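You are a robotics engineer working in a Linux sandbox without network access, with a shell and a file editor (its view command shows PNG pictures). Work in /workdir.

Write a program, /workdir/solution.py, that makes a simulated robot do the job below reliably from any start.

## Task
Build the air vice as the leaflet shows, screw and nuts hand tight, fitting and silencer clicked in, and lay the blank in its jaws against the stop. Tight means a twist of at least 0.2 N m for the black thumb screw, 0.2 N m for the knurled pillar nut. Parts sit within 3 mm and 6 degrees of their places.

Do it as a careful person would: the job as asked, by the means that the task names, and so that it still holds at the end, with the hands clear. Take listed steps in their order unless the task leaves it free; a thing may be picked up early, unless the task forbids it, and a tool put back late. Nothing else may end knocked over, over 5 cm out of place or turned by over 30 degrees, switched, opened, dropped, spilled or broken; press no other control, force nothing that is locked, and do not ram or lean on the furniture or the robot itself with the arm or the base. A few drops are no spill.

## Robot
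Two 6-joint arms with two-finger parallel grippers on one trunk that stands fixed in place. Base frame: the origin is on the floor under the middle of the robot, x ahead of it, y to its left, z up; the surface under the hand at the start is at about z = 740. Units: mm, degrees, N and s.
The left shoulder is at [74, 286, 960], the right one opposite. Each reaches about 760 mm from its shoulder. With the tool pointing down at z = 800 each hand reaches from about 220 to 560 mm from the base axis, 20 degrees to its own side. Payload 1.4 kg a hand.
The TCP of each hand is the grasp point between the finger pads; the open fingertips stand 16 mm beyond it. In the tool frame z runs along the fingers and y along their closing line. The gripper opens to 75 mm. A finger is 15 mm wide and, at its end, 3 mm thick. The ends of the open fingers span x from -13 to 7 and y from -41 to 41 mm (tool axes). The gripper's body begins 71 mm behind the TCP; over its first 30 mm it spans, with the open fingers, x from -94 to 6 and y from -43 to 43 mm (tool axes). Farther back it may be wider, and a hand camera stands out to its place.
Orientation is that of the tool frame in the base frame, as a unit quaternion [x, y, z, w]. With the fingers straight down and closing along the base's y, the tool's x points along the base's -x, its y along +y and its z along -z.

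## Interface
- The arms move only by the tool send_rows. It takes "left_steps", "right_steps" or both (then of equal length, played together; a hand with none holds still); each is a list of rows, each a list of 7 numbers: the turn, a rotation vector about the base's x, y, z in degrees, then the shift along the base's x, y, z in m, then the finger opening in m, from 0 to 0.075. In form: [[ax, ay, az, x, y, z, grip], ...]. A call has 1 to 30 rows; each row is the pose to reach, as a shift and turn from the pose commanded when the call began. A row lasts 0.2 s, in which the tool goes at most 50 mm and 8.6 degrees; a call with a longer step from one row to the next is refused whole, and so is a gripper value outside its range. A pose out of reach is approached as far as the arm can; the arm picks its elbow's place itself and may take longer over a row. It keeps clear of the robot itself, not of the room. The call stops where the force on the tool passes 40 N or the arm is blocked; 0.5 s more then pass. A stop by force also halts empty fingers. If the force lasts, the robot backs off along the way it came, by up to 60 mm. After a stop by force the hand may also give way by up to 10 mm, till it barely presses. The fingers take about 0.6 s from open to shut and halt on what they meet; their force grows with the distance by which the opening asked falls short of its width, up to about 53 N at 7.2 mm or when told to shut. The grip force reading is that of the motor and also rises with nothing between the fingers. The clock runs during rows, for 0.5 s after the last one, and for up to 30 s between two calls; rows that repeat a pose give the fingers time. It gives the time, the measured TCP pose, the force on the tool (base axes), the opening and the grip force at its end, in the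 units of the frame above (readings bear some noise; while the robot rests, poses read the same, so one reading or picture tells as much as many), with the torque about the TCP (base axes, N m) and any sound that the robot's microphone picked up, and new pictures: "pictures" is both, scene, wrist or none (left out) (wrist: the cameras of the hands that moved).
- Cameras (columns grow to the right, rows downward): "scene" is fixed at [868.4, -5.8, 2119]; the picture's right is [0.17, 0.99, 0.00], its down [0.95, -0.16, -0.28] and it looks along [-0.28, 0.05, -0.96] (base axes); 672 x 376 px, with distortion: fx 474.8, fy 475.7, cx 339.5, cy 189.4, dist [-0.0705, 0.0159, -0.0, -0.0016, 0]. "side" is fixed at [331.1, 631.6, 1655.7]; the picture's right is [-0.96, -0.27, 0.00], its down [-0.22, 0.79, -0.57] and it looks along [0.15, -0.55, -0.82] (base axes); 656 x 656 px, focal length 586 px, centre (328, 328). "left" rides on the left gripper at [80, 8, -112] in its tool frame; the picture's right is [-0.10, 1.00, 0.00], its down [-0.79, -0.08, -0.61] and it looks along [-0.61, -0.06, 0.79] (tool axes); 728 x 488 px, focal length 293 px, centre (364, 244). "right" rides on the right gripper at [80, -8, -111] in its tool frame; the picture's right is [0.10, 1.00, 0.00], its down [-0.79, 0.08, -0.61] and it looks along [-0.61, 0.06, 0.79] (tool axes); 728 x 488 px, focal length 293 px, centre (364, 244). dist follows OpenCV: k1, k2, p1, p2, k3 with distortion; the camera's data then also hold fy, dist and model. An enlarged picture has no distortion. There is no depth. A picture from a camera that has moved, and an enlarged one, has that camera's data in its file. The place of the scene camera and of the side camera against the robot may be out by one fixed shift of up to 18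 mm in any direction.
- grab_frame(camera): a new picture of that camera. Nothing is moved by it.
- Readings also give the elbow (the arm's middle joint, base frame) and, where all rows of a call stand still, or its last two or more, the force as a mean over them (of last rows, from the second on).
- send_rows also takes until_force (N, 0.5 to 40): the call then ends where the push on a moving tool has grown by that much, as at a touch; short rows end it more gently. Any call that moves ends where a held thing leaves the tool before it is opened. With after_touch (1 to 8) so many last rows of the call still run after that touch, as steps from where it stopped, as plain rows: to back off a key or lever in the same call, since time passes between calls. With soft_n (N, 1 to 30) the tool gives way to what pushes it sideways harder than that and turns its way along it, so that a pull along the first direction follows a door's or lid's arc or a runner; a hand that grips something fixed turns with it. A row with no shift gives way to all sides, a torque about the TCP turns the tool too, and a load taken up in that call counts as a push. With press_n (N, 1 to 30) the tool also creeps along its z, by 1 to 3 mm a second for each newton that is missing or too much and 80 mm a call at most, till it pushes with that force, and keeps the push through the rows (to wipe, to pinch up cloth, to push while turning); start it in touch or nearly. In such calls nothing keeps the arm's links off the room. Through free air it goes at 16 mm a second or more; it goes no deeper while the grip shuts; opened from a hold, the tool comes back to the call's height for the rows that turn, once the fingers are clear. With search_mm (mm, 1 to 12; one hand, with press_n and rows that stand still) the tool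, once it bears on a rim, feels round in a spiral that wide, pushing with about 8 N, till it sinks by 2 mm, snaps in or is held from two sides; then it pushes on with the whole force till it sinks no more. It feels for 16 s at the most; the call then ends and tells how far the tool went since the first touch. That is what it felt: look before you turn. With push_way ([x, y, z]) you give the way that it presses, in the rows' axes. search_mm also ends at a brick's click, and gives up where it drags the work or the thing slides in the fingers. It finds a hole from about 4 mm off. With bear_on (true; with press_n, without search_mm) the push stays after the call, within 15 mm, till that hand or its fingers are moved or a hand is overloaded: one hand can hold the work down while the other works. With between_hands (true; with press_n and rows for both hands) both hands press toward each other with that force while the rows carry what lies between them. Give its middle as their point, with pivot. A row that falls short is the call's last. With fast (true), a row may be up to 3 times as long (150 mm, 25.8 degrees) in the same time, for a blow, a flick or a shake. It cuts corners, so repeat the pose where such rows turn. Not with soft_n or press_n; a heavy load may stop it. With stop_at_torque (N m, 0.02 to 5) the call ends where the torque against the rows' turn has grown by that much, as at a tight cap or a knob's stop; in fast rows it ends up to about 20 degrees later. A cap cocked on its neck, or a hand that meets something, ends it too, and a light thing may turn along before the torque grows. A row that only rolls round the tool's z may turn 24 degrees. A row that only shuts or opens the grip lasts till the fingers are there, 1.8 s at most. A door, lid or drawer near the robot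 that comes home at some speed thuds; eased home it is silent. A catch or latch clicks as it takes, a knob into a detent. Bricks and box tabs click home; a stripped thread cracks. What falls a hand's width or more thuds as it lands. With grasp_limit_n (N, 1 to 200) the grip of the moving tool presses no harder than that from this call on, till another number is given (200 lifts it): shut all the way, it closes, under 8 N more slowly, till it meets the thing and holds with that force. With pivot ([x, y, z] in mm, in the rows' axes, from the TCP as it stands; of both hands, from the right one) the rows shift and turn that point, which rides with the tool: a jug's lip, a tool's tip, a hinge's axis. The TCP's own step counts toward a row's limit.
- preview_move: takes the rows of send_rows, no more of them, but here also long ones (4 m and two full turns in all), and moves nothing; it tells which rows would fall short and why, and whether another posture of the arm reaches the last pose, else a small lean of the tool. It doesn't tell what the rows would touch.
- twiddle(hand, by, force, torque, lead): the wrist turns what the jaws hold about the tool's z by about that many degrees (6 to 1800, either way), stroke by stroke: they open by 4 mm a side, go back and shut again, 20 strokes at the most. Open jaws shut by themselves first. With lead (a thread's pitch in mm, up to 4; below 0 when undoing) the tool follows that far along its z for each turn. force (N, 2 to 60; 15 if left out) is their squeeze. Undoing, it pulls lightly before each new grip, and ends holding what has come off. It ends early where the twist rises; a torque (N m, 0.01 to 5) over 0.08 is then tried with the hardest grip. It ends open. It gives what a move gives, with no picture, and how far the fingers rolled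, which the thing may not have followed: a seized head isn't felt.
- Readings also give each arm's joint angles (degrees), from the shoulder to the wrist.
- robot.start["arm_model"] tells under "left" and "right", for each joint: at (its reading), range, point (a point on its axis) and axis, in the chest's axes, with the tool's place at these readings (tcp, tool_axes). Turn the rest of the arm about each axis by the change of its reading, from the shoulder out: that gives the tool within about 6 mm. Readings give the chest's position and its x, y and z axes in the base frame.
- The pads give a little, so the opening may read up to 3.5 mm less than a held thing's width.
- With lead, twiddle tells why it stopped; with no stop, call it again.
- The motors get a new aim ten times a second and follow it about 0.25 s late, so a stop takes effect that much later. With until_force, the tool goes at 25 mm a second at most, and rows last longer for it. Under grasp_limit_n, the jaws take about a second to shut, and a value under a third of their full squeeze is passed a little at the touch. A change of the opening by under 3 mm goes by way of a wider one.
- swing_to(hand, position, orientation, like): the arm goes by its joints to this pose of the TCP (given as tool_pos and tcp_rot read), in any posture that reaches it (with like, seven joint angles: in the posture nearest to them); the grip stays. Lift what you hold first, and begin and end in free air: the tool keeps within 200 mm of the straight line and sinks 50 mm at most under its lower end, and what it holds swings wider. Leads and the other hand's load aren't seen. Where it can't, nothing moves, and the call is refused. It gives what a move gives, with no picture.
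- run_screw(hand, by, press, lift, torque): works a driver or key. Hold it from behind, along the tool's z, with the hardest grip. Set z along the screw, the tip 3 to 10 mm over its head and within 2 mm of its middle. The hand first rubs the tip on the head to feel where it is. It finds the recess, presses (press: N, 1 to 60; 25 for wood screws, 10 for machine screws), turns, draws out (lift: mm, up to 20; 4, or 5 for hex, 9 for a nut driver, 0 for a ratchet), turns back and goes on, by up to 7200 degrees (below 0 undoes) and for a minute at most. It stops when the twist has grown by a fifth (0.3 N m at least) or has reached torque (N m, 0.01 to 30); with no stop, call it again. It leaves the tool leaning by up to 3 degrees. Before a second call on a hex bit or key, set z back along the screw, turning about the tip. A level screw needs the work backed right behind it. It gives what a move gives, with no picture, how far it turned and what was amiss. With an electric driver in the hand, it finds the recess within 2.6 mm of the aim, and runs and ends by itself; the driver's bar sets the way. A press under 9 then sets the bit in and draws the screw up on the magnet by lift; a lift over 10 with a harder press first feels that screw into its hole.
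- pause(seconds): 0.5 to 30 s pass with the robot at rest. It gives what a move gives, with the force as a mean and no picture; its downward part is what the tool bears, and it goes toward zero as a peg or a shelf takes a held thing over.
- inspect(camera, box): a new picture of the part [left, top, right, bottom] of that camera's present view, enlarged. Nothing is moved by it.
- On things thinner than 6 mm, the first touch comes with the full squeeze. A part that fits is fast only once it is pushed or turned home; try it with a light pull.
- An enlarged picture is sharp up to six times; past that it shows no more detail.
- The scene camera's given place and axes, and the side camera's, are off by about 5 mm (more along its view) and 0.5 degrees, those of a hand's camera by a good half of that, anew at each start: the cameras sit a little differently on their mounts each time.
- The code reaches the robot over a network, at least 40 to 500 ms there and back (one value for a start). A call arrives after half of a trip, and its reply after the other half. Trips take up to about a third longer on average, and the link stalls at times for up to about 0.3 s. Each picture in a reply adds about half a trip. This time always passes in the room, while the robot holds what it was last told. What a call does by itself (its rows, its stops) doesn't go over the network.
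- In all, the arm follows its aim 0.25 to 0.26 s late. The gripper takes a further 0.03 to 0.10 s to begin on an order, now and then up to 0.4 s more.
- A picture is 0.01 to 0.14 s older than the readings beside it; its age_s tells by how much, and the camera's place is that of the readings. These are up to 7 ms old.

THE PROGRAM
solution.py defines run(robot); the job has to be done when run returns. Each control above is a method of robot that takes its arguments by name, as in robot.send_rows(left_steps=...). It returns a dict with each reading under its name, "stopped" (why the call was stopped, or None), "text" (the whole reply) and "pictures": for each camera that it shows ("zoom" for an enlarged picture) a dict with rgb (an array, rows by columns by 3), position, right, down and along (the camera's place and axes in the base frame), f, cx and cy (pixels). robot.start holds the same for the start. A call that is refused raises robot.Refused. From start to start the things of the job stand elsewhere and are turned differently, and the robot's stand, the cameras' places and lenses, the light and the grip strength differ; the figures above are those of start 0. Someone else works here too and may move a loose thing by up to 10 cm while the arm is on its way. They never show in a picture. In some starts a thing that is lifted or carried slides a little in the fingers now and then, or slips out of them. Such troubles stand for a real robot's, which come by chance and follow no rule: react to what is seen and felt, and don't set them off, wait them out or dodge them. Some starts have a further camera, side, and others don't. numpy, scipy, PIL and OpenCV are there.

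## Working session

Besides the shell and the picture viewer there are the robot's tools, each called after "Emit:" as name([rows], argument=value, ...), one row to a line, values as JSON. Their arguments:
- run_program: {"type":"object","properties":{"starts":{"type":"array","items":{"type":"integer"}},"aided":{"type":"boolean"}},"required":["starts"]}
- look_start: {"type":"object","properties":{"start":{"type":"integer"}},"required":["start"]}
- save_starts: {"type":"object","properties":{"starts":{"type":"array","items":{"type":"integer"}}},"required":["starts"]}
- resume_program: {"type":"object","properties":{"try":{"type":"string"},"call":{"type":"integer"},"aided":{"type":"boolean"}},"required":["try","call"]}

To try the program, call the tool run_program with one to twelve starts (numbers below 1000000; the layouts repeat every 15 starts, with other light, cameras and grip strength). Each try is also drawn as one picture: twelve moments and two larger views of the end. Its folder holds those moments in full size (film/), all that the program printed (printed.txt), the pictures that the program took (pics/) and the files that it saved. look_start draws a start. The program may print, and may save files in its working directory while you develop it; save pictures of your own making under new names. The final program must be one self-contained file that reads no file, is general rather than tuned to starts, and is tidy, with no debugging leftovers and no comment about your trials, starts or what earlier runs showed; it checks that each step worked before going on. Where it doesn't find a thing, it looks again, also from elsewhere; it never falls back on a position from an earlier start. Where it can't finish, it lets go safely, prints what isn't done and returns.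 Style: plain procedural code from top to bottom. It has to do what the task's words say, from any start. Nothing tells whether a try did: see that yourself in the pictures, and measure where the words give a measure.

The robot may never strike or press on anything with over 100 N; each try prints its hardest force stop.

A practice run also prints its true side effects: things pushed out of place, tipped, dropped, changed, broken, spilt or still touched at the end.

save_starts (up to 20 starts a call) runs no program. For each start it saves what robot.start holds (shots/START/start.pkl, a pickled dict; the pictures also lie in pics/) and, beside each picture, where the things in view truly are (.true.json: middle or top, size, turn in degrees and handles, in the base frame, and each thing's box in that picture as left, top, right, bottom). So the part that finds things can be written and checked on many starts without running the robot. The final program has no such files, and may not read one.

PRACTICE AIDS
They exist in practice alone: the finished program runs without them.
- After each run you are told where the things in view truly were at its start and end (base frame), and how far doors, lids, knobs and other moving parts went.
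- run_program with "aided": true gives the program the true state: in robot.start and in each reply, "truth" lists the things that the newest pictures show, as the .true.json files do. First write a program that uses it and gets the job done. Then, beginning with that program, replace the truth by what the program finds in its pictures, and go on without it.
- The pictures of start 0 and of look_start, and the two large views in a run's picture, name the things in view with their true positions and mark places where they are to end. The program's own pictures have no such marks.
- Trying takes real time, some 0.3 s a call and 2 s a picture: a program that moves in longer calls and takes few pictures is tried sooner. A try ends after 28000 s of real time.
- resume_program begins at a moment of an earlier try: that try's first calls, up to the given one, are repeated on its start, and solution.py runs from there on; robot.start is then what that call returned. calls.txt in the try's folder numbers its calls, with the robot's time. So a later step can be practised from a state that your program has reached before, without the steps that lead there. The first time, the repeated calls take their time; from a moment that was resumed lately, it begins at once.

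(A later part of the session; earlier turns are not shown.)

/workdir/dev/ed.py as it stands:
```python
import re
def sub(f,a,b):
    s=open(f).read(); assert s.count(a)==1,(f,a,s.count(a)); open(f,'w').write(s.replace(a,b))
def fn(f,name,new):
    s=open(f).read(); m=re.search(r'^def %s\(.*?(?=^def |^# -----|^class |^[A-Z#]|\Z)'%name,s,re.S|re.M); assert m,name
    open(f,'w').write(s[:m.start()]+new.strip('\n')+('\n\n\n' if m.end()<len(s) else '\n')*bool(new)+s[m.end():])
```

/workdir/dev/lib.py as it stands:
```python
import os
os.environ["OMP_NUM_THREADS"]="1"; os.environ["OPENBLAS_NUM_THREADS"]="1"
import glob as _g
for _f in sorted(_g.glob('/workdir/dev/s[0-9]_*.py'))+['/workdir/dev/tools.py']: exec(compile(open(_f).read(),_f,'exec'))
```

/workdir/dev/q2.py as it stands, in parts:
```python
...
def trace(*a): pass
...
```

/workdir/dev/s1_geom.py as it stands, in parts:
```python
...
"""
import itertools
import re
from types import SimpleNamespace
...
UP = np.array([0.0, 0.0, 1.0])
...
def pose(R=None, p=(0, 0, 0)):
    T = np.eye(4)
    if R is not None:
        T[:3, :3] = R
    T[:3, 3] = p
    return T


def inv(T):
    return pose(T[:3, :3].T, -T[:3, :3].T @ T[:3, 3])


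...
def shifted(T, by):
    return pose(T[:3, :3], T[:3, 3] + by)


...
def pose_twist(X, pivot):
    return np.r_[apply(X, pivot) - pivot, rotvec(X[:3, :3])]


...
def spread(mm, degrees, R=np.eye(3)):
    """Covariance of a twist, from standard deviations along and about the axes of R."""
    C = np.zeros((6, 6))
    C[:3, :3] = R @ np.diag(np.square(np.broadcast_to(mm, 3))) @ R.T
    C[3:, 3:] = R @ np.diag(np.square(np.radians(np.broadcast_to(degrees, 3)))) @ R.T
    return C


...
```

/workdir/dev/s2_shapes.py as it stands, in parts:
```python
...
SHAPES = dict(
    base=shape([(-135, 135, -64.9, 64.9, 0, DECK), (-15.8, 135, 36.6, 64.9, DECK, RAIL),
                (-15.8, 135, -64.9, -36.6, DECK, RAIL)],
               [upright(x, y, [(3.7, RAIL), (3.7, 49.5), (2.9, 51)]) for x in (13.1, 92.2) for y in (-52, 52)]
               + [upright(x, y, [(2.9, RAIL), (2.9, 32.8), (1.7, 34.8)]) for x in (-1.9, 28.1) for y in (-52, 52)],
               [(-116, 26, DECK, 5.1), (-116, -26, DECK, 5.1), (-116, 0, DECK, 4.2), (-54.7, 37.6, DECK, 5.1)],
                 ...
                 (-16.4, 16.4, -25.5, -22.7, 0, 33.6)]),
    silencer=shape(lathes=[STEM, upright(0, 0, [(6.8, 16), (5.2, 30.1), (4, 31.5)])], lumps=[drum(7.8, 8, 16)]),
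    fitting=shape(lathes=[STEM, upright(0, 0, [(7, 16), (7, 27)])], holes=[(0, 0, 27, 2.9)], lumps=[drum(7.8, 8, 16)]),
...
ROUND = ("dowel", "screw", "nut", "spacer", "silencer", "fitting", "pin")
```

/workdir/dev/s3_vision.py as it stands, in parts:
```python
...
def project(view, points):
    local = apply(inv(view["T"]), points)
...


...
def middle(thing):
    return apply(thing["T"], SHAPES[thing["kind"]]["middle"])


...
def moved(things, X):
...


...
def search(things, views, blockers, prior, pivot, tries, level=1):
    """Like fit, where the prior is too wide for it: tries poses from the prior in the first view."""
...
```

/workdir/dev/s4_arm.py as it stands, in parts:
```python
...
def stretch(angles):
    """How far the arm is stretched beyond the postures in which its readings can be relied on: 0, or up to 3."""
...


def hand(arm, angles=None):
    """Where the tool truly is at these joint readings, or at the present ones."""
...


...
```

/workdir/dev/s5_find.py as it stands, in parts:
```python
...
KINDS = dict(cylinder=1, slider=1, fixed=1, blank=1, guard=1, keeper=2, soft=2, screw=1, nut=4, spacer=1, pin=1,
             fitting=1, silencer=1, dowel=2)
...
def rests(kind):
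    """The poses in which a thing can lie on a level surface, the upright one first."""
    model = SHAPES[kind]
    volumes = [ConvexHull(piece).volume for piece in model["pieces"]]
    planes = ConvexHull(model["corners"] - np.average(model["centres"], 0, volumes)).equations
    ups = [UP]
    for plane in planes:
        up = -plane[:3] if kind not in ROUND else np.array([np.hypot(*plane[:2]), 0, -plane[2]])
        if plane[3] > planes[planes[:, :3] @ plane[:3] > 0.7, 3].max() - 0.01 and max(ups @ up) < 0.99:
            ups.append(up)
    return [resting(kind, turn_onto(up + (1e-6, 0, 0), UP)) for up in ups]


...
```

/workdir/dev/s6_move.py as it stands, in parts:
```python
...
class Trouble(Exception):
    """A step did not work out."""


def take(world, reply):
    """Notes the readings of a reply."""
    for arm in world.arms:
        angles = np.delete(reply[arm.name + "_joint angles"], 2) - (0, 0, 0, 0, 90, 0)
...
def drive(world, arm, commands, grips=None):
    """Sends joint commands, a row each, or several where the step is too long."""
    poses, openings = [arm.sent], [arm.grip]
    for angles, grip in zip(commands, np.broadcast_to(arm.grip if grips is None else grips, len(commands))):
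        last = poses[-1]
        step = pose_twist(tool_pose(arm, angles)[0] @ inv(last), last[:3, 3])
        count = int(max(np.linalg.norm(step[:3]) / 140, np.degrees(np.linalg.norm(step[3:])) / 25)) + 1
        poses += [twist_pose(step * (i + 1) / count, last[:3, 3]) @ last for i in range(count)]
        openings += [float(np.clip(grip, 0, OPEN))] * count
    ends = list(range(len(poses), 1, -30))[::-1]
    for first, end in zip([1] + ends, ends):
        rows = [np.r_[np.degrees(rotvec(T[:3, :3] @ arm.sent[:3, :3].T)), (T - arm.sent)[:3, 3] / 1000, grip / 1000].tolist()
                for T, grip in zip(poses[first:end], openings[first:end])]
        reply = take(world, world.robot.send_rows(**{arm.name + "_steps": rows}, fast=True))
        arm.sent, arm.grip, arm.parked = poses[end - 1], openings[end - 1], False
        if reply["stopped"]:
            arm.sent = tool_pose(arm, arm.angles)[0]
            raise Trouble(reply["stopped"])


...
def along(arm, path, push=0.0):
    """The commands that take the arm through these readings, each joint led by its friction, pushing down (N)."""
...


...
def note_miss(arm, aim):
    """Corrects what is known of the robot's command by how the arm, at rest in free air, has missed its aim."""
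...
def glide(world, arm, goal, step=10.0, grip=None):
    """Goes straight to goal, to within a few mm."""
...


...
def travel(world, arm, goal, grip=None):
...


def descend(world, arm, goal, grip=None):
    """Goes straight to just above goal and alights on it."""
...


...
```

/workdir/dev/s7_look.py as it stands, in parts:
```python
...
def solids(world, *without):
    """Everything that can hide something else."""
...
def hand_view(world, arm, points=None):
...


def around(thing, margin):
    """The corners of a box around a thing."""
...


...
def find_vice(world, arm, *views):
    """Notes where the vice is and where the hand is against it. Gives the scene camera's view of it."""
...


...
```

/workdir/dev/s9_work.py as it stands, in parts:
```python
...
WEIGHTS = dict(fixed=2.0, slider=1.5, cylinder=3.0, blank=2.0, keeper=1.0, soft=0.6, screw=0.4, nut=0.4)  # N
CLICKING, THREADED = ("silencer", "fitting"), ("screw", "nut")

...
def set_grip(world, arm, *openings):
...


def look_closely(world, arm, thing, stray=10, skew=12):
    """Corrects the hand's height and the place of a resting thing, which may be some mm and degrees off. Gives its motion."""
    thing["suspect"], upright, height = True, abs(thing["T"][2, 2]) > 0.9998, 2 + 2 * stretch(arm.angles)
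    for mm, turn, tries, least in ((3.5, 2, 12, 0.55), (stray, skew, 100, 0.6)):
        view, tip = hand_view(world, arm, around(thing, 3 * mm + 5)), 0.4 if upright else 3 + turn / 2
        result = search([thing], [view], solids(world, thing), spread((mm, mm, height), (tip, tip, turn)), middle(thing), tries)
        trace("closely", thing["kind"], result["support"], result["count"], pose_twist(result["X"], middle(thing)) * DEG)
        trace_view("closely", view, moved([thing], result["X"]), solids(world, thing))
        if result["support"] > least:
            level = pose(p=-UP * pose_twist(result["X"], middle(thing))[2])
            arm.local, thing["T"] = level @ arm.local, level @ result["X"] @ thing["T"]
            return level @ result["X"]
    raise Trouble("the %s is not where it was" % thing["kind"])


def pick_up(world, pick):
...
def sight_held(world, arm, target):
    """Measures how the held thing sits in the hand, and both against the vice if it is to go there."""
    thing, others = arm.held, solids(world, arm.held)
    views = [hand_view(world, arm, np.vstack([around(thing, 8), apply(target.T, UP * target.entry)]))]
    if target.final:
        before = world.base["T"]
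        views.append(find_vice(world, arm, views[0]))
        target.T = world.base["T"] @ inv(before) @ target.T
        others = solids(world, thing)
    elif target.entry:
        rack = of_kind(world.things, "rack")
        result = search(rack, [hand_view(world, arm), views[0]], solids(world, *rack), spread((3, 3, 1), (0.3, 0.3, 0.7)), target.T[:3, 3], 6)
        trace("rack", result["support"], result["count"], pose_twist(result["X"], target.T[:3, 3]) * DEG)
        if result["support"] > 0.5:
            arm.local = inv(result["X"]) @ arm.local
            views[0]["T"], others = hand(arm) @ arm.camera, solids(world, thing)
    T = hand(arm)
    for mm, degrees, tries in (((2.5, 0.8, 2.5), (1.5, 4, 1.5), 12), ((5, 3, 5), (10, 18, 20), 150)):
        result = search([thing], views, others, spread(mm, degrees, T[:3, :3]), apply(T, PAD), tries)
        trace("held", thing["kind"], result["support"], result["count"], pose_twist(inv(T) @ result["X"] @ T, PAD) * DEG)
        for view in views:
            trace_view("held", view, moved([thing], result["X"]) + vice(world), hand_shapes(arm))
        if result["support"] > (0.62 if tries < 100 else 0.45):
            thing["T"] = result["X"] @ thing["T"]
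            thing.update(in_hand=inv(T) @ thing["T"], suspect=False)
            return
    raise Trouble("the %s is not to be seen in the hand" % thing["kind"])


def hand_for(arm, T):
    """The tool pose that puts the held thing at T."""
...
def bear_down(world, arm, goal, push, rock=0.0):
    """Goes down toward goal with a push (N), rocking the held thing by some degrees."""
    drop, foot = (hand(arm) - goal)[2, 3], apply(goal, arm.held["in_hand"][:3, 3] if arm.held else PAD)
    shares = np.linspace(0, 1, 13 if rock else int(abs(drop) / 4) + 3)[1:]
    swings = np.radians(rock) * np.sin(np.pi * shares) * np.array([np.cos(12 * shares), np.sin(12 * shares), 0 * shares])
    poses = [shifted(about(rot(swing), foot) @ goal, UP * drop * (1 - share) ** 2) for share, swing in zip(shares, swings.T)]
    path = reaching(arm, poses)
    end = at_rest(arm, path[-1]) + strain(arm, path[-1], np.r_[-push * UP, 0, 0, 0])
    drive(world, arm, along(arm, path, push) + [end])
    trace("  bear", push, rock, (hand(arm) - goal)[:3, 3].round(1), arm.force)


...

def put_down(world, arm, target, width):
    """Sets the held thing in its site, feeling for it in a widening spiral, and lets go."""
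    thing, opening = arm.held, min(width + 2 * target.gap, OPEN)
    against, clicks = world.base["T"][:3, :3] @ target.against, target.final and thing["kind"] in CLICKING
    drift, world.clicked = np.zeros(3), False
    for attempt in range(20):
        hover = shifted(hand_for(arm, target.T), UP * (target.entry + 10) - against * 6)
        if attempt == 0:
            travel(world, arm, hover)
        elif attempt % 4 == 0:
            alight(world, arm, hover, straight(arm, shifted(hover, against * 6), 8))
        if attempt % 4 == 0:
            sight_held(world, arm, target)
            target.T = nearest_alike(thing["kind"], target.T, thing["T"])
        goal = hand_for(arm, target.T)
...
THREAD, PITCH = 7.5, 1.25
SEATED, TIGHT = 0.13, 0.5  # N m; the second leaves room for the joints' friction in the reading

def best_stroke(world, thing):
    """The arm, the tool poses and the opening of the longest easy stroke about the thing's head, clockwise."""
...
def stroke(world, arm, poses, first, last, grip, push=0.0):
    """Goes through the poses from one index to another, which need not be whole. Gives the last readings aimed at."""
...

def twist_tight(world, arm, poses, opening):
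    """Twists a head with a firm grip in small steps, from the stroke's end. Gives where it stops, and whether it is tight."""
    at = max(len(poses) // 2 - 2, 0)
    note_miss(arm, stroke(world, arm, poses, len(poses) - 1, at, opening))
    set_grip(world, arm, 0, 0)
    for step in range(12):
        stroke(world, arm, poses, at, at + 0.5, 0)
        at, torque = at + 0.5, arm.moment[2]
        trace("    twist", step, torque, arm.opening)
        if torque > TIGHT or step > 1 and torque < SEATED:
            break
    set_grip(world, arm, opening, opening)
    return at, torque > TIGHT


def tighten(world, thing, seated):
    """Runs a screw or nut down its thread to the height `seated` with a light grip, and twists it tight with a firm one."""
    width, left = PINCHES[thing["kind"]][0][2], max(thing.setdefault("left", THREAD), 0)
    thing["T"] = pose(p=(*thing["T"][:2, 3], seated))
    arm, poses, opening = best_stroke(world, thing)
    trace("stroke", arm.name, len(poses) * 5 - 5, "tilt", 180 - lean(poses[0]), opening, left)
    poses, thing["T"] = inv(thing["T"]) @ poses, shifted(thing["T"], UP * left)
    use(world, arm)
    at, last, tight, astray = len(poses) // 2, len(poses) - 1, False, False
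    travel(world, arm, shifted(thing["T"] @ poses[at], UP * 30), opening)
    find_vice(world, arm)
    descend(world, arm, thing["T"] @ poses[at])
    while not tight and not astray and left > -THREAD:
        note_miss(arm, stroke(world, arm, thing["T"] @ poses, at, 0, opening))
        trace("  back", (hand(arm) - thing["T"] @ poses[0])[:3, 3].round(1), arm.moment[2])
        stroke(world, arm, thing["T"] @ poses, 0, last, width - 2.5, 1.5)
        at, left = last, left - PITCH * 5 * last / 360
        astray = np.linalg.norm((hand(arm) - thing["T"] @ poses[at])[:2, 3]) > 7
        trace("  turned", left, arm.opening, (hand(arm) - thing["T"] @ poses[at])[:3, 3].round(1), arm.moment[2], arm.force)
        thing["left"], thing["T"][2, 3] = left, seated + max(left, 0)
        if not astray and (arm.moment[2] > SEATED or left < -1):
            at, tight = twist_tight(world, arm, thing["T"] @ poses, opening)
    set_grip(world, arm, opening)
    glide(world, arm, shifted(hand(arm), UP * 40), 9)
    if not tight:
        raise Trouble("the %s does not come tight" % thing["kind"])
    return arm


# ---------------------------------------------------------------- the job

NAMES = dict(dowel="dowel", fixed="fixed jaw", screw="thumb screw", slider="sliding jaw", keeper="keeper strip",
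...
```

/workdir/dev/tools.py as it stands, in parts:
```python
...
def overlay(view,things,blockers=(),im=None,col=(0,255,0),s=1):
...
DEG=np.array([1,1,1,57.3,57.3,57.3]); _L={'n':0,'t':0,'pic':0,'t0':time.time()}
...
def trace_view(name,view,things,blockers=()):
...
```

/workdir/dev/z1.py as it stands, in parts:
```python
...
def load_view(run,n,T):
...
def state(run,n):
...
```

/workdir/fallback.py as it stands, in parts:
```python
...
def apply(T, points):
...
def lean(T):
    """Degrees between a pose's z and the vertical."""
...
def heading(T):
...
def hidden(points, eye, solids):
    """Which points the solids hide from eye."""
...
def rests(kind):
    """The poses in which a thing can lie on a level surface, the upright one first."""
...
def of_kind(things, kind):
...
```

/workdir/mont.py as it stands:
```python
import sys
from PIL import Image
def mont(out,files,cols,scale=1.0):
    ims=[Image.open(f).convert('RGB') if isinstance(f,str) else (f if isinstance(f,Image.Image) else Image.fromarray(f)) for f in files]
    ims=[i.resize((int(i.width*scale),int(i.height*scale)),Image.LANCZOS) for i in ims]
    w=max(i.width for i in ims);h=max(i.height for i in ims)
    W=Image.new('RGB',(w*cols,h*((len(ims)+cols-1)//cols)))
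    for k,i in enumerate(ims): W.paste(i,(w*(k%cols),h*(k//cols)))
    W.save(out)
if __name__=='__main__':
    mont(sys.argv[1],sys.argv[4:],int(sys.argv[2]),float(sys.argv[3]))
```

View /workdir/v/m.png

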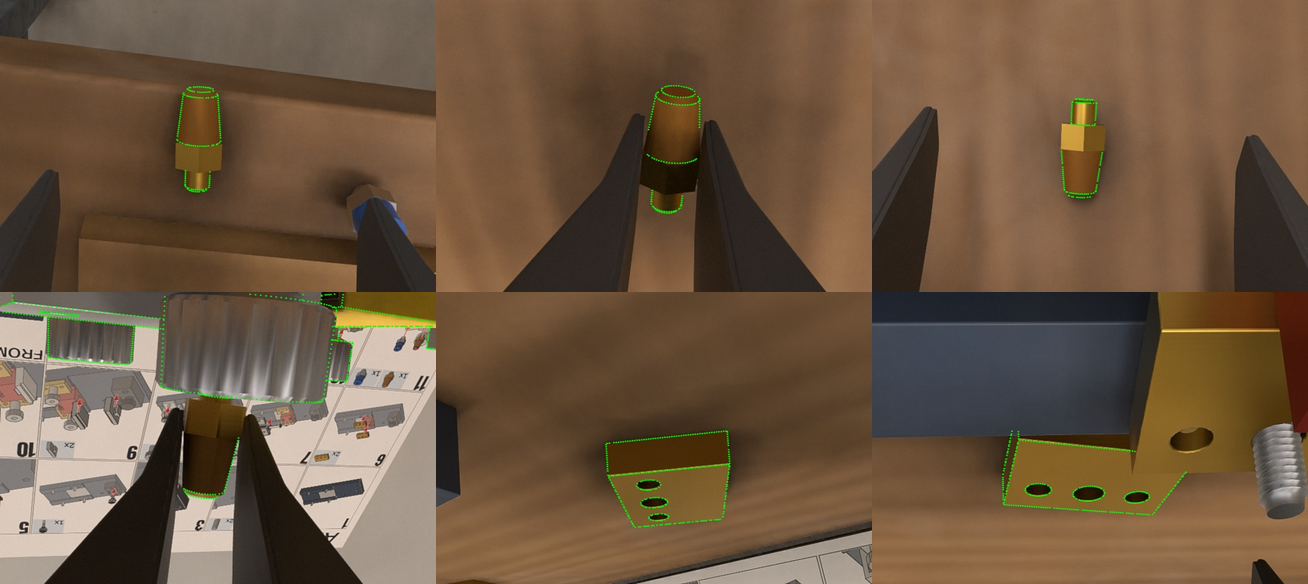

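```bash
cd /workdir/dev; cat > /tmp/a.py <<'E'
import sys; sys.path.insert(0,'/workdir/dev')
from z1 import *
for n0,n1 in ((213,229),(284,301)):
    w=state('040_start30',n0); a=w.arms[0]; print('from',hand(a)[:3,3].round(),a.angles.round(),'in_hand',a.held['in_hand'][:3,3].round(1), apply(a.held['in_hand'],SHAPES['keeper']['middle']).round(1), 'tilt',180-lean(hand(a)))
    w=state('040_start30',n1); print([ (middle(t).round(),round(heading(t['T']))) for t in of_kind(w.things,'keeper')])
import collections
d=collections.defaultdict(list); h=collections.defaultdict(list)
for run in ('040_start30','040_start34','040_start36','040_start39'):
  for l in open(f'../runs/{run}/log.txt'):
    m=re.match(r'\[(\d+) .*?\] (closely|held) (\w+) (\S+) \d+ \[(.*?)\]',l)
    if m and float(m[4])>.55:
        v=[float(x) for x in m[5].split()]
        (d if m[2]=='closely' else h)[m[3]].append((round(v[2],1),float(m[4])) if m[2]=='closely' else (round(-.55*v[0]+.83*v[2],1),float(m[4])))
for k in d: print(k,'z',[x[0] for x in d[k]],'sup %.2f'%np.mean([x[1] for x in d[k]]),'| held ray %.1f sd %.1f sup %.2f'%(np.mean([x[0] for x in h[k]]),np.std([x[0] for x in h[k]]),np.mean([x[1] for x in h[k]])))
E
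python3 /tmp/a.py; cat s3_vision.py | sed -n 95,250p
```

```text
from [659. 303. 767.] [ 6. 65. 66. 11. 27. 27.] in_hand [ 9.2 -0.  16.5] [ 5.4  0.  13.3] tilt 48.87848772591957
[(array([722.,  82., 745.]), -103), (array([643., 142., 745.]), 155)]
from [634. 104. 764.] [-21.  73.  45.  32. -18. -22.] in_hand [-2.9  0.  25.2] [-6.1  0.  21.4] tilt 38.00798068720559
[(array([584., 131., 773.]), -89), (array([405.,  45., 745.]), -41)]
dowel z [0.4, -1.7, 1.5, 0.6, 3.9, -1.7, 1.8, -2.0, 0.7, 2.3, -0.3, 2.5] sup 0.87 | held ray 0.2 sd 1.2 sup 0.90
fixed z [-0.2, 0.7, -0.0, -1.2] sup 0.94 | held ray 0.2 sd 0.4 sup 0.93
screw z [-4.6, -0.2, -2.3, 3.8, -3.6, -1.1, -2.0, -1.1] sup 0.74 | held ray -0.3 sd 0.8 sup 0.82
slider z [1.1, 0.6, 0.2, 0.0, -0.8] sup 0.90 | held ray -0.3 sd 0.4 sup 0.89
keeper z [-0.5, -1.1, 0.4, -1.9, 1.6, -2.4, 1.0, -2.1, 0.4, -0.8, -0.1, -1.2, 0.6, -1.6, 1.2, -1.0, 0.1, -2.0] sup 0.94 | held ray -0.0 sd 0.9 sup 0.92
cylinder z [-3.2, -1.9, -0.0, 0.3] sup 0.90 | held ray 0.1 sd 0.7 sup 0.88
nut z [0.6, 0.6, -3.4, -4.4, 1.4, 2.5, -0.3, -1.3, 1.9, 2.5, -0.8, -1.7] sup 0.76 | held ray -1.2 sd 0.9 sup 0.83
soft z [0.2, 0.0, -1.0, -1.8, -0.7, -1.5, -0.3, 1.9] sup 0.93 | held ray 0.0 sd 0.9 sup 0.89
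guard z [-2.5, 0.7, 0.1, -0.8, 0.7] sup 0.92 | held ray -0.1 sd 0.5 sup 0.79
silencer z [-5.4, -6.4, -0.7, 3.5] sup 0.79 | held ray -2.5 sd 3.9 sup 0.79
fitting z [2.5, 4.3] sup 0.90 | held ray 1.1 sd 1.8 sup 0.90
pin z [2.4, 2.2] sup 0.94 | held ray -0.1 sd 0.1 sup 0.94
blank z [-4.2, -4.3, 2.2, -2.9, 0.9, -0.6, -0.3, -0.1, 0.9, -1.9] sup 0.85 | held ray -0.4 sd 0.5 sup 0.97
    at, depth = project(view, points)
    share = np.linalg.norm(project(view, points + directions * gaps[:, None])[0] - at, axis=1) / pixels
    share = np.minimum(share, 1) * ((depth > 20) & (at > 3).all(1) & (at < view["size"] - 4).all(1))
    share *= min(1, 2 * most / (share.sum() + 1e-9))
    keep = np.flatnonzero(np.arange(len(share)) * 0.618034 % 1 < share)
    keep = keep[~hidden(points[keep], eye, list(things) + list(blockers))]
    return points[keep], directions[keep], doubts[keep]


def edge_normals(view, points, directions):
    at = project(view, points)[0]
    along = unit(project(view, points + 0.05 * directions)[0] - at)
    return at, along[:, ::-1] * [-1, 1]


def edges_across(view, at, normals, reach):
    """For each pixel, the offsets and strengths (0 to 1) of the sharp steps along its normal."""
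    level = int(np.clip(np.log2(reach / 5), 0, 3))
    scale = 2 ** level
    steps = np.arange(-int(reach / scale) - 5, int(reach / scale) + 6)
    grid = at[:, None] / scale + steps[:, None] * normals[:, None]
    image = halved(view, level)
    rows = [cv2.remap(image, (grid + side * (normals[:, ::-1] * [1, -1])[:, None]).astype(np.float32), None,
                      cv2.INTER_LINEAR, borderMode=cv2.BORDER_REPLICATE).astype(np.float32)
            for side in (-1.8, -0.6, 0.6, 1.8)]
    kernel = np.array([[0.10, 0.08, -0.25, -0.55, 0, 0.55, 0.25, -0.08, -0.10]], np.float32)
    step = np.linalg.norm(cv2.filter2D(sum(rows) / 4, -1, kernel), axis=2)[:, 3:-3]
    slant = np.linalg.norm(cv2.blur(rows[3] + rows[2] - rows[1] - rows[0], (3, 1)), axis=2)[:, 4:-4] / 4
    before, here, after = step[:, :-2], step[:, 1:-1], step[:, 2:]
    peak = (here > before) & (here >= after)
    offsets = steps[4:-4] + np.where(peak, (after - before) / (2 * (2 * here - before - after) + 1e-6), 0)
    grain = view_grain(view) / scale ** 0.7 + 0.8
    power = (here / (grain + 1.2 * slant)) ** 3
    strength = peak * power / (1 + power) * (here > 0.3 * cv2.dilate(here, np.ones((1, 9), np.uint8)))
    return offsets * scale, strength * (0.7 + 0.3 * here / (here + 6 * grain))


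def view_grain(view):
    if "grain" not in view["cache"]:
        rows = view["image"][::6].astype(np.float32)
        view["cache"]["grain"] = 0.9 * np.median(np.linalg.norm(rows[:, 2:] - rows[:, :-2], axis=2))
    return view["cache"]["grain"]


def moved(things, X):
    return [dict(thing, T=X @ thing["T"]) for thing in things]


def fit(things, views, blockers, prior, pivot, reach, start=np.eye(4), most=500):
    """Finds the motion X of the things, taken as one body, that lays their edges on the pictures'.

    prior is X's covariance about pivot, reach how far off (mm) start may be. Gives X, what the
    pictures alone know of it, the share of the edges that were found and their number.
    """
    X, stiffness = start, np.linalg.inv(prior)
    scales = [view["f"] / np.linalg.norm(apply(X, pivot) - view["T"][:3, 3]) for view in views]
    stages = int(np.clip(np.ceil(np.log2(reach * max(scales) / 2)), 1, 5))
    for stage in range(stages + 1):
        if stage in (0, stages - 1):
            seen = [visible_edges(view, moved(things, X), blockers, most=most) for view in views]
            seen_at = X
        data = []
        for view, scale, (points, directions, doubts) in zip(views, scales, seen):
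            if len(points) > 3:
                since = X @ inv(seen_at)
                width = 2.0 if stage == stages else max(reach * scale / 2 ** stage, 2.5)
                at, normals = edge_normals(view, apply(since, points), directions @ since[:3, :3].T)
                slack = doubts * view["f"] / project(view, points)[1]
                data.append((view, apply(inv(seen_at), points), at, normals, np.hypot(width / 2, slack), slack,
                             *edges_across(view, at, normals, width + min(2 * slack.max(), 5))))
        for _ in range(4):
            known, pull, found, count = np.zeros((6, 6)), np.zeros(6), 0.0, 0
            for view, points, at, normals, width, slack, offsets, strength in data:
                points = apply(X, points)
                now, depth = project(view, points)
                miss = offsets - ((now - at) * normals).sum(1)[:, None]
                weights = strength * np.exp(-0.5 * (miss / width[:, None]) ** 2)
                total = weights.sum(1)
                error = (weights ** 2 * miss).sum(1) / ((weights ** 2).sum(1) + 1e-12)
                push = np.c_[normals * view["f"], -((now - view["c"]) * normals).sum(1)] / depth[:, None]
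                push = push @ view["T"][:3, :3].T
                J = np.c_[push, np.cross(points - apply(X, pivot), push)]
                trust = total ** 2 / (total ** 2 + 0.08) / (0.6 * width ** 3 + 12 * slack ** 2)
                known += J.T @ (J * trust[:, None])
                pull += J.T @ (trust * error)
                found += np.minimum(weights.max(1) * 1.4, 1).sum()
                count += len(points)
            twist = np.linalg.solve(known + stiffness, pull - stiffness @ pose_twist(X, pivot))
            X = twist_pose(twist, apply(X, pivot)) @ X
    twist = pose_twist(X, pivot)
    odd = max(twist @ stiffness @ twist - 16, 0)
    return dict(X=X, known=known, support=found / max(count, 1) - 0.006 * odd, count=count)


def edge_maps(view, level):
    """Eight maps (0 to 255) of how clearly an edge of each direction runs close by each pixel."""
    if ("edges", level) not in view["cache"]:
        image = halved(view, level).astype(np.float32)
        image = cv2.GaussianBlur(image, (0, 0), 0.7) - 0.9 * cv2.GaussianBlur(image, (0, 0), 2.2)
        gx, gy = cv2.Sobel(image, -1, 1, 0), cv2.Sobel(image, -1, 0, 1)
        xx, yy, xy = (cv2.transform(g, np.ones((1, 3))) for g in (gx * gx, gy * gy, gx * gy))
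        energy = np.hypot(xx - yy, 2 * xy) + 1e-6
        clear = energy / (energy + (3.2 * view_grain(view) / 1.6 ** level + 7) ** 2)
        clear *= energy > 0.25 * cv2.dilate(energy, np.ones((5, 5), np.uint8))
        cosine, sine = (xx - yy) / energy, 2 * xy / energy
        maps = []
        for angle in np.arange(8) * np.pi / 4:
            match = np.clip((cosine * float(np.cos(angle)) + sine * float(np.sin(angle)) - 0.55) * 3, 0, 1)
            near = cv2.GaussianBlur(cv2.dilate(match * clear, np.ones((3, 3), np.uint8)), (0, 0), 1.0)
            maps.append(np.clip(near - 0.6 * cv2.blur(near, (21, 21)), 0, 1) * 255)
        view["cache"]["edges", level] = np.array(maps, np.uint8)
    return view["cache"]["edges", level]


def edge_scores(view, points, directions, level, reach):
    """How well the edge points match the picture for each shift (in pixels of that level)."""
    stride = len(points) // 200 + 1
    at, normals = edge_normals(view, points[::stride], directions[::stride])
    channels = np.rint(np.arctan2(normals[:, 1], normals[:, 0]) * 8 / np.pi).astype(int) % 8
    maps, total = edge_maps(view, level), np.zeros((2 * reach + 1,) * 2, np.uint16)
    for channel, (u, v) in zip(channels, np.rint(at / 2 ** level - reach).astype(int).tolist()):
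        u0, u1, v0, v1 = max(u, 0), min(u + len(total), maps.shape[2]), max(v, 0), min(v + len(total), maps.shape[1])
        if u0 < u1 and v0 < v1:
            total[v0 - v:v1 - v, u0 - u:u1 - u] += maps[channel, v0:v1, u0:u1]
    return total / (255 * len(at))


def search(things, views, blockers, prior, pivot, tries, level=1):
    """Like fit, where the prior is too wide for it: tries poses from the prior in the first view."""
    view, random = views[0], np.random.default_rng(1)
    points, directions, _ = visible_edges(view, things, blockers, 4.0, 200)
    if len(points) < 8:
        return dict(X=np.eye(4), known=np.zeros((6, 6)), support=0.0, count=0)
    centre = points[np.linalg.norm(points - np.median(points, axis=0), axis=1).argmin()]
    home, depth = project(view, centre)
    H = np.array([project(view, apply(twist_pose(1e-3 * e, pivot), centre))[0] - home for e in np.eye(6)]).T * 1e3
    in_picture = H @ prior @ H.T
    gain = prior @ H.T @ np.linalg.inv(in_picture)
    reach = int(min(3.2 * np.sqrt(np.linalg.eigvalsh(in_picture).max()), 220) / 2 ** level) + 2
    shifts = (np.mgrid[-reach:reach + 1, -reach:reach + 1][::-1].transpose(1, 2, 0)) * 2 ** level
    unlikely = 0.004 * ((shifts @ np.linalg.inv(in_picture)) * shifts).sum(2)
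    guesses = []
    for i in range(tries):
        twist = np.linalg.cholesky(prior) @ random.standard_normal(6) * (i > 0)
        twist -= gain @ H @ twist
        X = twist_pose(twist, pivot)
        scores = edge_scores(view, apply(X, points), directions @ X[:3, :3].T, level, reach) - unlikely
        aim = project(view, apply(X, centre))[0] + shifts.reshape(-1, 2)[scores.argmax()]
        for _ in range(2):
            twist += gain @ (aim - project(view, apply(twist_pose(twist, pivot), centre))[0])
        guesses.append((scores.max(), twist_pose(twist, pivot)))
    guesses.sort(key=lambda guess: -guess[0])
    fits = [fit(things, views, blockers, prior, pivot, 5 * 2 ** level * depth / view["f"], X, 250)
            for _, X in guesses[:1 + tries // 12]]
    best = max(fits, key=lambda f: f["support"] * min(1, f["count"] / (0.6 * len(points))))
    return fit(things, views, blockers, prior, pivot, 3 * depth / view["f"], best["X"])
```

```bash
cd /workdir
cd dev; sed -n '/^def shape/,/^def t_slot/p' s1_geom.py; sed -n 40,94p s3_vision.py; cat > /tmp/a.py <<'E'
import sys; sys.path.insert(0,'/workdir/dev')
from z1 import *
fs=[]
for run,n,k in (('040_start30',900,'silencer'),('040_start30',911,'silencer')):
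    w=state(run,n); arm=[a for a in w.arms if not a.parked][0]
    th=min(of_kind(w.things,k),key=lambda t:np.linalg.norm(middle(t)-hand(arm)[:3,3]))
    v=load_view(run,n,hand(arm)@arm.camera)
    r=search([th],[v],solids(w,th),spread((4,4,.2),(3,3,5)),middle(th),30)
    print(lean(th['T']),middle(th),r['support'],pose_twist(r['X'],middle(th))*DEG, lean(r['X']@th['T']))
    im=overlay(v,moved([th],r['X']),s=3); c=(project(v,apply(r['X'],middle(th)))[0]*3).astype(int)
    f=f'/tmp/{n}.png'; cv2.imwrite(f,im[max(c[1]-330,0):c[1]+330,c[0]-200:c[0]+200,::-1]); fs.append(f)
print([lean(r) for r in rests('silencer')])
os.system('cd /workdir; python3 mont.py v/m.png 2 1 '+' '.join(fs))
E
python3 /tmp/a.py
```

```text
def shape(boxes=(), lathes=(), holes=(), lines=(), lumps=(), step=0.7):
    """A model for seeing a thing and for keeping clear of it.

    boxes: (x0, x1, y0, y1, z0, z1); lathes: (frame, [(radius, z), ...]); holes: rims as
    (x, y, z, radius); lines: pairs of points; lumps: convex point sets that show no edges.
    """
    boxes = np.array(boxes, float).reshape(-1, 3, 2)
    edges = box_creases(boxes, step) + [line_points(a, b, step) for a, b in lines]
    pieces = [np.array(list(itertools.product(*box))) for box in boxes]
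    pieces += [np.array(lump, float) for lump in lumps]
    cones = []
    for F, profile in lathes:
        edges += [ring_points(F, r, z, int(r * 9 + 4.37)) for r, z in profile]
        for (r0, z0), (r1, z1) in zip(profile, profile[1:]):
            if z1 > z0:
                pieces.append(np.vstack([ring_points(F, r0, z0, 12)[0], ring_points(F, r1, z1, 12)[0]]))
            if z1 > z0 + 2:
                cones.append((F, r0, z0, r1, z1))
    edges += [ring_points(pose(p=(x, y, 0)), r, z, int(r * 9 + 4.37)) for x, y, z, r in holes]
    edges.append((np.zeros((0, 3)), np.zeros((0, 3))))
    corners = np.vstack(pieces)
    middle = (corners.min(0) + corners.max(0)) / 2
    return dict(points=np.vstack([e[0] for e in edges]), directions=np.vstack([e[1] for e in edges]),
                gaps=np.concatenate([np.full(len(e[0]), step if np.ptp(e[1], axis=0).max() < 0.1 else 0.7)
                                     for e in edges if len(e[0])] + [[]]),
                cones=cones, pieces=pieces, planes=np.array([hull_planes(p) for p in pieces]),
                centres=np.array([p.mean(0) for p in pieces]),
                radii=np.array([np.linalg.norm(p - p.mean(0), axis=1).max() for p in pieces]),
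                corners=corners, middle=middle, radius=np.linalg.norm(corners - middle, axis=1).max())


def upright(x, y, profile):
    return pose(p=(x, y, 0)), profile


def drum(radius, z0, z1, x=0):
    return np.vstack([ring_points(pose(p=(x, 0, 0)), radius, z, 12)[0] for z in (z0, z1)])


def block(x0, x1, y0, y1, z0, z1):
    return list(itertools.product((x0, x1), (y0, y1), (z0, z1)))


def t_slot(face, way, half):
        return view["image"]
    if level not in view["cache"]:
        view["cache"][level] = cv2.pyrDown(halved(view, level - 1).astype(np.float32))
    return view["cache"][level]


def outline(thing, eye):
    """A thing's sharp edges and its round flanks as seen from eye: points, directions, spacing."""
    model = SHAPES[thing["kind"]]
    points, directions = [model["points"]], [model["directions"]]
    eye = apply(inv(thing["T"]), eye)
    for F, r0, z0, r1, z1 in model["cones"]:
        x, y, z = (eye - F[:3, 3]) @ F[:3, :3]
        cosine = (r0 + (r1 - r0) * (z - z0) / (z1 - z0)) / (np.hypot(x, y) + 1e-6)
        for side in (-1, 1) if abs(cosine) < 0.9 else ():
            a = np.arctan2(y, x) + side * np.arccos(cosine)
            ends = apply(F, [[r * np.cos(a), r * np.sin(a), h] for r, h in ((r0, z0), (r1, z1))])
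            flank, along = line_points(*ends, 0.7)
            points.append(flank)
            directions.append(along)
    points = np.vstack(points)
    gaps = np.r_[model["gaps"], np.full(len(points) - len(model["gaps"]), 0.7)]
    return apply(thing["T"], points), np.vstack(directions) @ thing["T"][:3, :3].T, gaps


def hidden(points, eye, solids):
    """Which points the solids hide from eye."""
    covered = np.zeros(len(points), bool)
    length = np.linalg.norm(points - eye, axis=1)
    rays = (points - eye) / length[:, None]
    for solid in solids:
        model, grown = SHAPES[solid["kind"]], solid.get("grown", -0.05)
        to = middle(solid) - eye
        near = np.flatnonzero((to @ to - (rays @ to) ** 2 < (model["radius"] + 3) ** 2) & ~covered)
        if not len(near):
            continue
        start, ways = apply(inv(solid["T"]), eye), rays[near] @ solid["T"][:3, :3]
        to = model["centres"] - start
        i, k = np.nonzero((to * to).sum(1) - (ways @ to.T) ** 2 < (model["radii"] + 2) ** 2)
        outside = (model["planes"][..., :3] @ start + model["planes"][..., 3] - grown)[k]
        slope = np.einsum("npc,nc->np", model["planes"][k, :, :3], ways[i])
        cut = -outside / np.where(np.abs(slope) < 1e-9, 1e-9, slope)
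        enter = np.where(slope <= -1e-9, cut, 0).max(1, initial=0)
        leave = np.where(slope > -1e-9, cut, 1e9).min(1, initial=1e9)
        covered[near[i[enter < np.minimum(leave, length[near[i]])]]] = True
    return covered


def visible_edges(view, things, blockers, pixels=4.0, most=500):
    """Edge points of the things that the view should show: points, directions, the things' doubts."""
    eye = view["T"][:3, 3]
    parts = [outline(thing, eye) for thing in things]
    points, directions, gaps = (np.concatenate(column) for column in zip(*parts))
    doubts = np.concatenate([np.full(len(p[0]), t.get("doubt", 0) if len(things) > 1 else 0)
                             for p, t in zip(parts, things)])
96.09045155880605 [ 353.65 -266.28  747.7 ] 0.6851157829101687 [-1.82 -3.   -0.03 -3.11  2.42  2.91] 93.4404147114527
100.09925979269528 [ 570.   -230.    747.46] 0.772817220529103 [-1.29  0.28 -0.52 -2.46 -2.95  2.04] 98.11212085099645
[np.float64(5.729832627056611e-05), np.float64(100.09925979269528), np.float64(179.99976270467718)]
```

View /workdir/v/m.png

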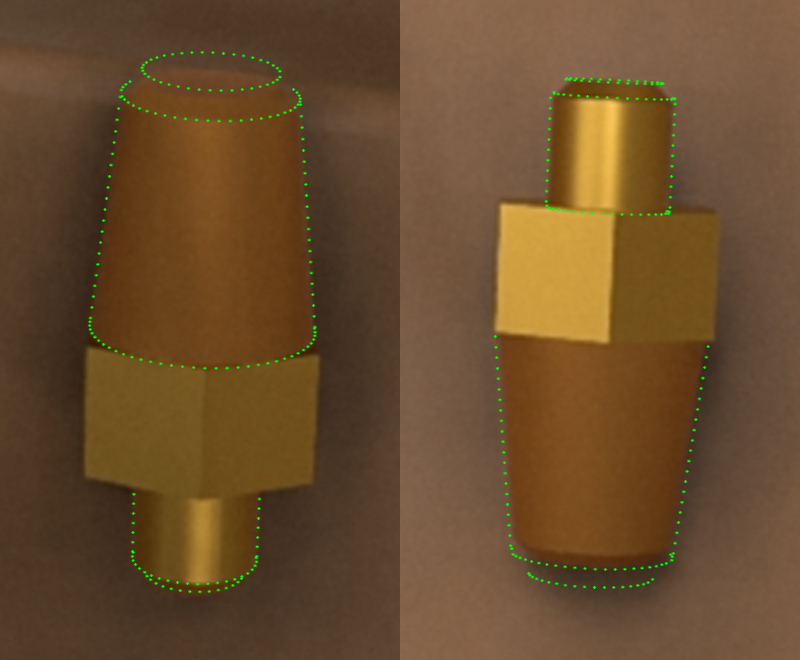

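```bash
cd /workdir; rm -rf bak; mkdir bak; cp dev/s*.py bak/; cd dev; head -22 s1_geom.py; cat > /tmp/e.py <<'E'
from ed import *
sub('s2_shapes.py','[(6.8, 16), (5.2, 30.1), (4, 31.5)]','[(6.8, 16), (5.3, 29), (4.2, 30)]')
sub('s5_find.py','''    for plane in planes:
        up =''','''    for plane in sorted(planes, key=lambda plane: abs(plane[2])):
        up =''')
sub('s5_find.py','.max() - 0.01 and max(ups @ up) < 0.99:','.max() - 0.2 and max(ups @ up) < 0.97:')
sub('s6_move.py','''    """A step did not work out."""
''','''    """A step did not work out."""


class Blocked(Trouble):
    """A move was cut short by what the hand met."""
''')
sub('s6_move.py','raise Trouble(reply["stopped"])','raise (Trouble if "left the tool" in reply["stopped"] else Blocked)(reply["stopped"])')
sub('s9_work.py','''    drive(world, arm, along(arm, path, push) + [end])
''','''    with contextlib.suppress(Blocked):
        drive(world, arm, along(arm, path, push) + [end])
''')
sub('s1_geom.py','import itertools\n','import contextlib\nimport itertools\n')
sub('s1_geom.py','cones=cones, pieces=pieces,','cones=cones, holes=holes, pieces=pieces,')
fn('s9_work.py','look_closely','''def look_closely(world, arm, thing, stray=10, skew=12):
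    """Corrects the hand's height and the place of a resting thing, which may be some mm and degrees off. Gives its motion."""
    kind, thing["suspect"] = thing["kind"], True
    height = (0.7 if kind in ROUND else 2) + 2 * stretch(arm.angles)
    for mm, turn, sway, tries, least in ((3.5, 2, 0.4, 12, 0.55), (stray, skew, SWAYS.get(kind, 0.4), 100, 0.6)):
        view, tip = hand_view(world, arm, around(thing, 3 * mm + 5)), sway if abs(thing["T"][2, 2]) > 0.9998 else 3 + turn / 2
        result = search([thing], [view], solids(world, thing), spread((mm, mm, height), (tip, tip, turn)), middle(thing), tries)
        trace("closely", kind, result["support"], result["count"], pose_twist(result["X"], middle(thing)) * DEG)
        trace_view("closely", view, moved([thing], result["X"]), solids(world, thing))
        if result["support"] > least:
            level = pose(p=-UP * pose_twist(result["X"], middle(thing))[2])
            arm.local, thing["T"] = level @ arm.local, level @ result["X"] @ thing["T"]
            return level @ result["X"]
    raise Trouble("the %s is not where it was" % kind)
''')
sub('s9_work.py','CLICKING, THREADED =','SWAYS = dict(screw=8, pin=3, dowel=3)  # degrees by which they may lean in the rack\'s holes\nCLICKING, THREADED =')
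sub('s9_work.py','if result["support"] > (0.62 if tries < 100 else 0.45):','if result["support"] > (0.62 if tries < 100 else 0.53):')
sub('s9_work.py','''def put_down(world, arm, target, width):''','''def in_plain_view(world, arm, T):
    """The tool pose T, raised until nothing hides the held thing from the hand's camera."""
    for raised in (shifted(T, UP * rise) for rise in range(0, 33, 8)):
        corners = apply(raised @ arm.held["in_hand"], SHAPES[arm.held["kind"]]["corners"])
        if hidden(corners - 2 * UP, (raised @ arm.camera)[:3, 3], world.things).mean() < 0.15:
            break
    return raised


def put_down(world, arm, target, width):''')
sub('s9_work.py','hover = shifted(hand_for(arm, target.T), UP * (target.entry + 10) - against * 6)','hover = in_plain_view(world, arm, shifted(hand_for(arm, target.T), UP * (target.entry + 10) - against * 6))')
sub('s9_work.py','''SEATED, TIGHT = 0.13, 0.5  # N m; the second leaves room for the joints' friction in the reading''','''TIGHT = 0.4  # N m; it leaves room for the joints' friction in the reading''')
fn('s9_work.py','twist_tight','''def run_down(world, arm, poses, length, width):
    """Turns a free head through a stroke with a light grip. Tells whether it has turned freely to the end."""
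    try:
        aim = stroke(world, arm, poses, 0, length, width - 2.5, 1.5)
    except Trouble:
        return False
    trace("  turned", length * 5, arm.opening, (hand(arm) - hand(arm, aim))[:3, 3].round(1), arm.moment[2], arm.force)
    return arm.moment[2] < 0.18 and np.linalg.norm((hand(arm) - hand(arm, aim))[:3, 3]) < 8


def twist_tight(world, arm, poses, at):
    """Turns a head on with a firm grip, in steps that shorten as the torque grows. Gives their end, and whether it is tight."""
    torques, astray, last = [0, 0], False, min(at + 24, len(poses) - 1)
    set_grip(world, arm, 0, 0)
    while at < last and not astray and np.mean(torques[-2:]) < TIGHT:
        step = min(np.clip((TIGHT + 0.05 - torques[-1]) / 0.14, 0.5, 3), last - at)
        aim = stroke(world, arm, poses, at, at + step, 0)
        at, astray = at + step, np.linalg.norm((hand(arm) - hand(arm, aim))[:3, 3]) > 8
        torques.append(min(arm.moment[2], TIGHT + 0.1))
        trace("    twist", step * 5, arm.moment[2], (hand(arm) - hand(arm, aim))[:3, 3].round(1))
    return at, np.mean(torques[-2:]) >= TIGHT
''')
fn('s9_work.py','tighten','''def tighten(world, thing, seated):
    """Runs a screw or nut down its thread to the height `seated` with a light grip, and twists it tight with a firm one."""
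    width, left = PINCHES[thing["kind"]][0][2], max(thing.setdefault("left", THREAD), 0)
    thing["T"] = pose(p=(*thing["T"][:2, 3], seated))
    arm, poses, opening = best_stroke(world, thing)
    trace("stroke", arm.name, len(poses) * 5 - 5, "tilt", 180 - lean(poses[0]), opening, left)
    poses, thing["T"] = inv(thing["T"]) @ poses, shifted(thing["T"], UP * left)
    use(world, arm)
    at, last, advance, free, tight = len(poses) // 2, len(poses) - 1, PITCH * 5 / 360, True, False
    travel(world, arm, shifted(thing["T"] @ poses[at], UP * 30), opening)
    find_vice(world, arm)
    descend(world, arm, thing["T"] @ poses[at])
    while not tight and left > -THREAD:
        first = 0 if free and left > 0.3 else max(last / 2 - 12, 0)
        note_miss(arm, stroke(world, arm, thing["T"] @ poses, at, first, opening))
        if free and left > 0.3:
            at = min(last, (left - 0.2) / advance)
            free = run_down(world, arm, thing["T"] @ poses, at, width)
        else:
            (at, tight), free = twist_tight(world, arm, thing["T"] @ poses, first), arm.moment[2] < 0.15
        if not free or arm.grip == 0:
            set_grip(world, arm, opening, opening)
            at = np.linalg.norm((thing["T"] @ poses - hand(arm))[:, :3, :3], axis=(1, 2)).argmin()
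        thing["left"] = left = left - (at - first) * advance
        thing["T"][2, 3] = seated + max(left, 0)
        trace("  left", left, free)
    glide(world, arm, shifted(hand(arm), UP * 40), 9, opening)
    if not tight:
        raise Trouble("the %s does not come tight" % thing["kind"])
    return arm
''')
E
python3 -c "
from lib import *
print({k:[round(lean(r)) for r in rests(k)] for k in KINDS})"; python3 /tmp/e.py 2>&1 | tail -3 || true; PYTHONPATH=. python3 -c "print()"
```

```text
"""Builds the air vice of the leaflet and lays the blank in its jaws.

Lengths are in mm. Poses are 4 x 4 matrices. A small motion ("twist") is a shift followed by a
rotation vector in radians, about a given pivot.
"""
import itertools
import re
from types import SimpleNamespace

import cv2
import numpy as np
from scipy.spatial import ConvexHull
from scipy.spatial.transform import Rotation

TABLE = 740.0
UP = np.array([0.0, 0.0, 1.0])
DOWN = np.diag([-1.0, 1.0, -1.0])


# ---------------------------------------------------------------- poses

def rot(vector):
{'cylinder': [0, 180, 90, 90], 'slider': [0, 180, 113, 90, 90, 113], 'fixed': [0, 90, 90, 90, 90, 180], 'blank': [0, 90, 90, 90, 90, 180], 'guard': [0, 90, 90, 90, 90, 180], 'keeper': [0, 90, 90, 90, 90, 180], 'soft': [0, 138, 90, 90, 90, 90], 'screw': [0, 80, 180], 'nut': [0, 78, 180], 'spacer': [0, 90, 180], 'pin': [0, 90, 180], 'fitting': [0, 94, 180], 'silencer': [0, 100, 180], 'dowel': [0, 90, 180]}
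  File "/tmp/e.py", line 1, in <module>
    from ed import *
ModuleNotFoundError: No module named 'ed'
```

```bash
cd /workdir/dev; python3 - <<'E'
s=open('/tmp/e.py').read()
s=s.replace('''    at, last, advance, free, tight = len(poses) // 2, len(poses) - 1, PITCH * 5 / 360, True, False
''','''    at, last, advance = len(poses) // 2, len(poses) - 1, PITCH * 5 / 360
    free, tight, hitches = True, False, 0
''').replace("while not tight and left > -THREAD:","while not tight and left > -THREAD and hitches < 5:").replace('''        thing["T"][2, 3] = seated + max(left, 0)
        trace("  left", left, free)
''','''        thing["T"][2, 3], hitches = seated + max(left, 0), hitches + (not free or at < first + 4)
        trace("  left", left, free)
''')
open('/tmp/e.py','w').write(s)
E
PYTHONPATH=. python3 /tmp/e.py; python3 -c "
from lib import *
print({k:[round(lean(r)) for r in rests(k)] for k in KINDS})"; cat ed.py
```

```text
{'cylinder': [0, 90, 90, 180], 'slider': [0, 90, 90, 113, 113, 180], 'fixed': [0, 90, 90, 90, 90, 180], 'blank': [0, 90, 90, 90, 90, 180], 'guard': [0, 90, 90, 90, 90, 180], 'keeper': [0, 90, 90, 90, 90, 180], 'soft': [0, 90, 90, 90, 90, 138], 'screw': [0, 80, 180], 'nut': [0, 78, 180], 'spacer': [0, 90, 180], 'pin': [0, 90, 180], 'fitting': [0, 90, 180], 'silencer': [0, 90], 'dowel': [0, 90, 180]}
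import re
def sub(f,a,b):
    s=open(f).read(); assert s.count(a)==1,(f,a,s.count(a)); open(f,'w').write(s.replace(a,b))
def fn(f,name,new):
    s=open(f).read(); m=re.search(r'^def %s\(.*?(?=^def |^# -----|^class |^[A-Z#]|\Z)'%name,s,re.S|re.M); assert m,name
    open(f,'w').write(s[:m.start()]+new.strip('\n')+('\n\n\n' if m.end()<len(s) else '\n')*bool(new)+s[m.end():])
```

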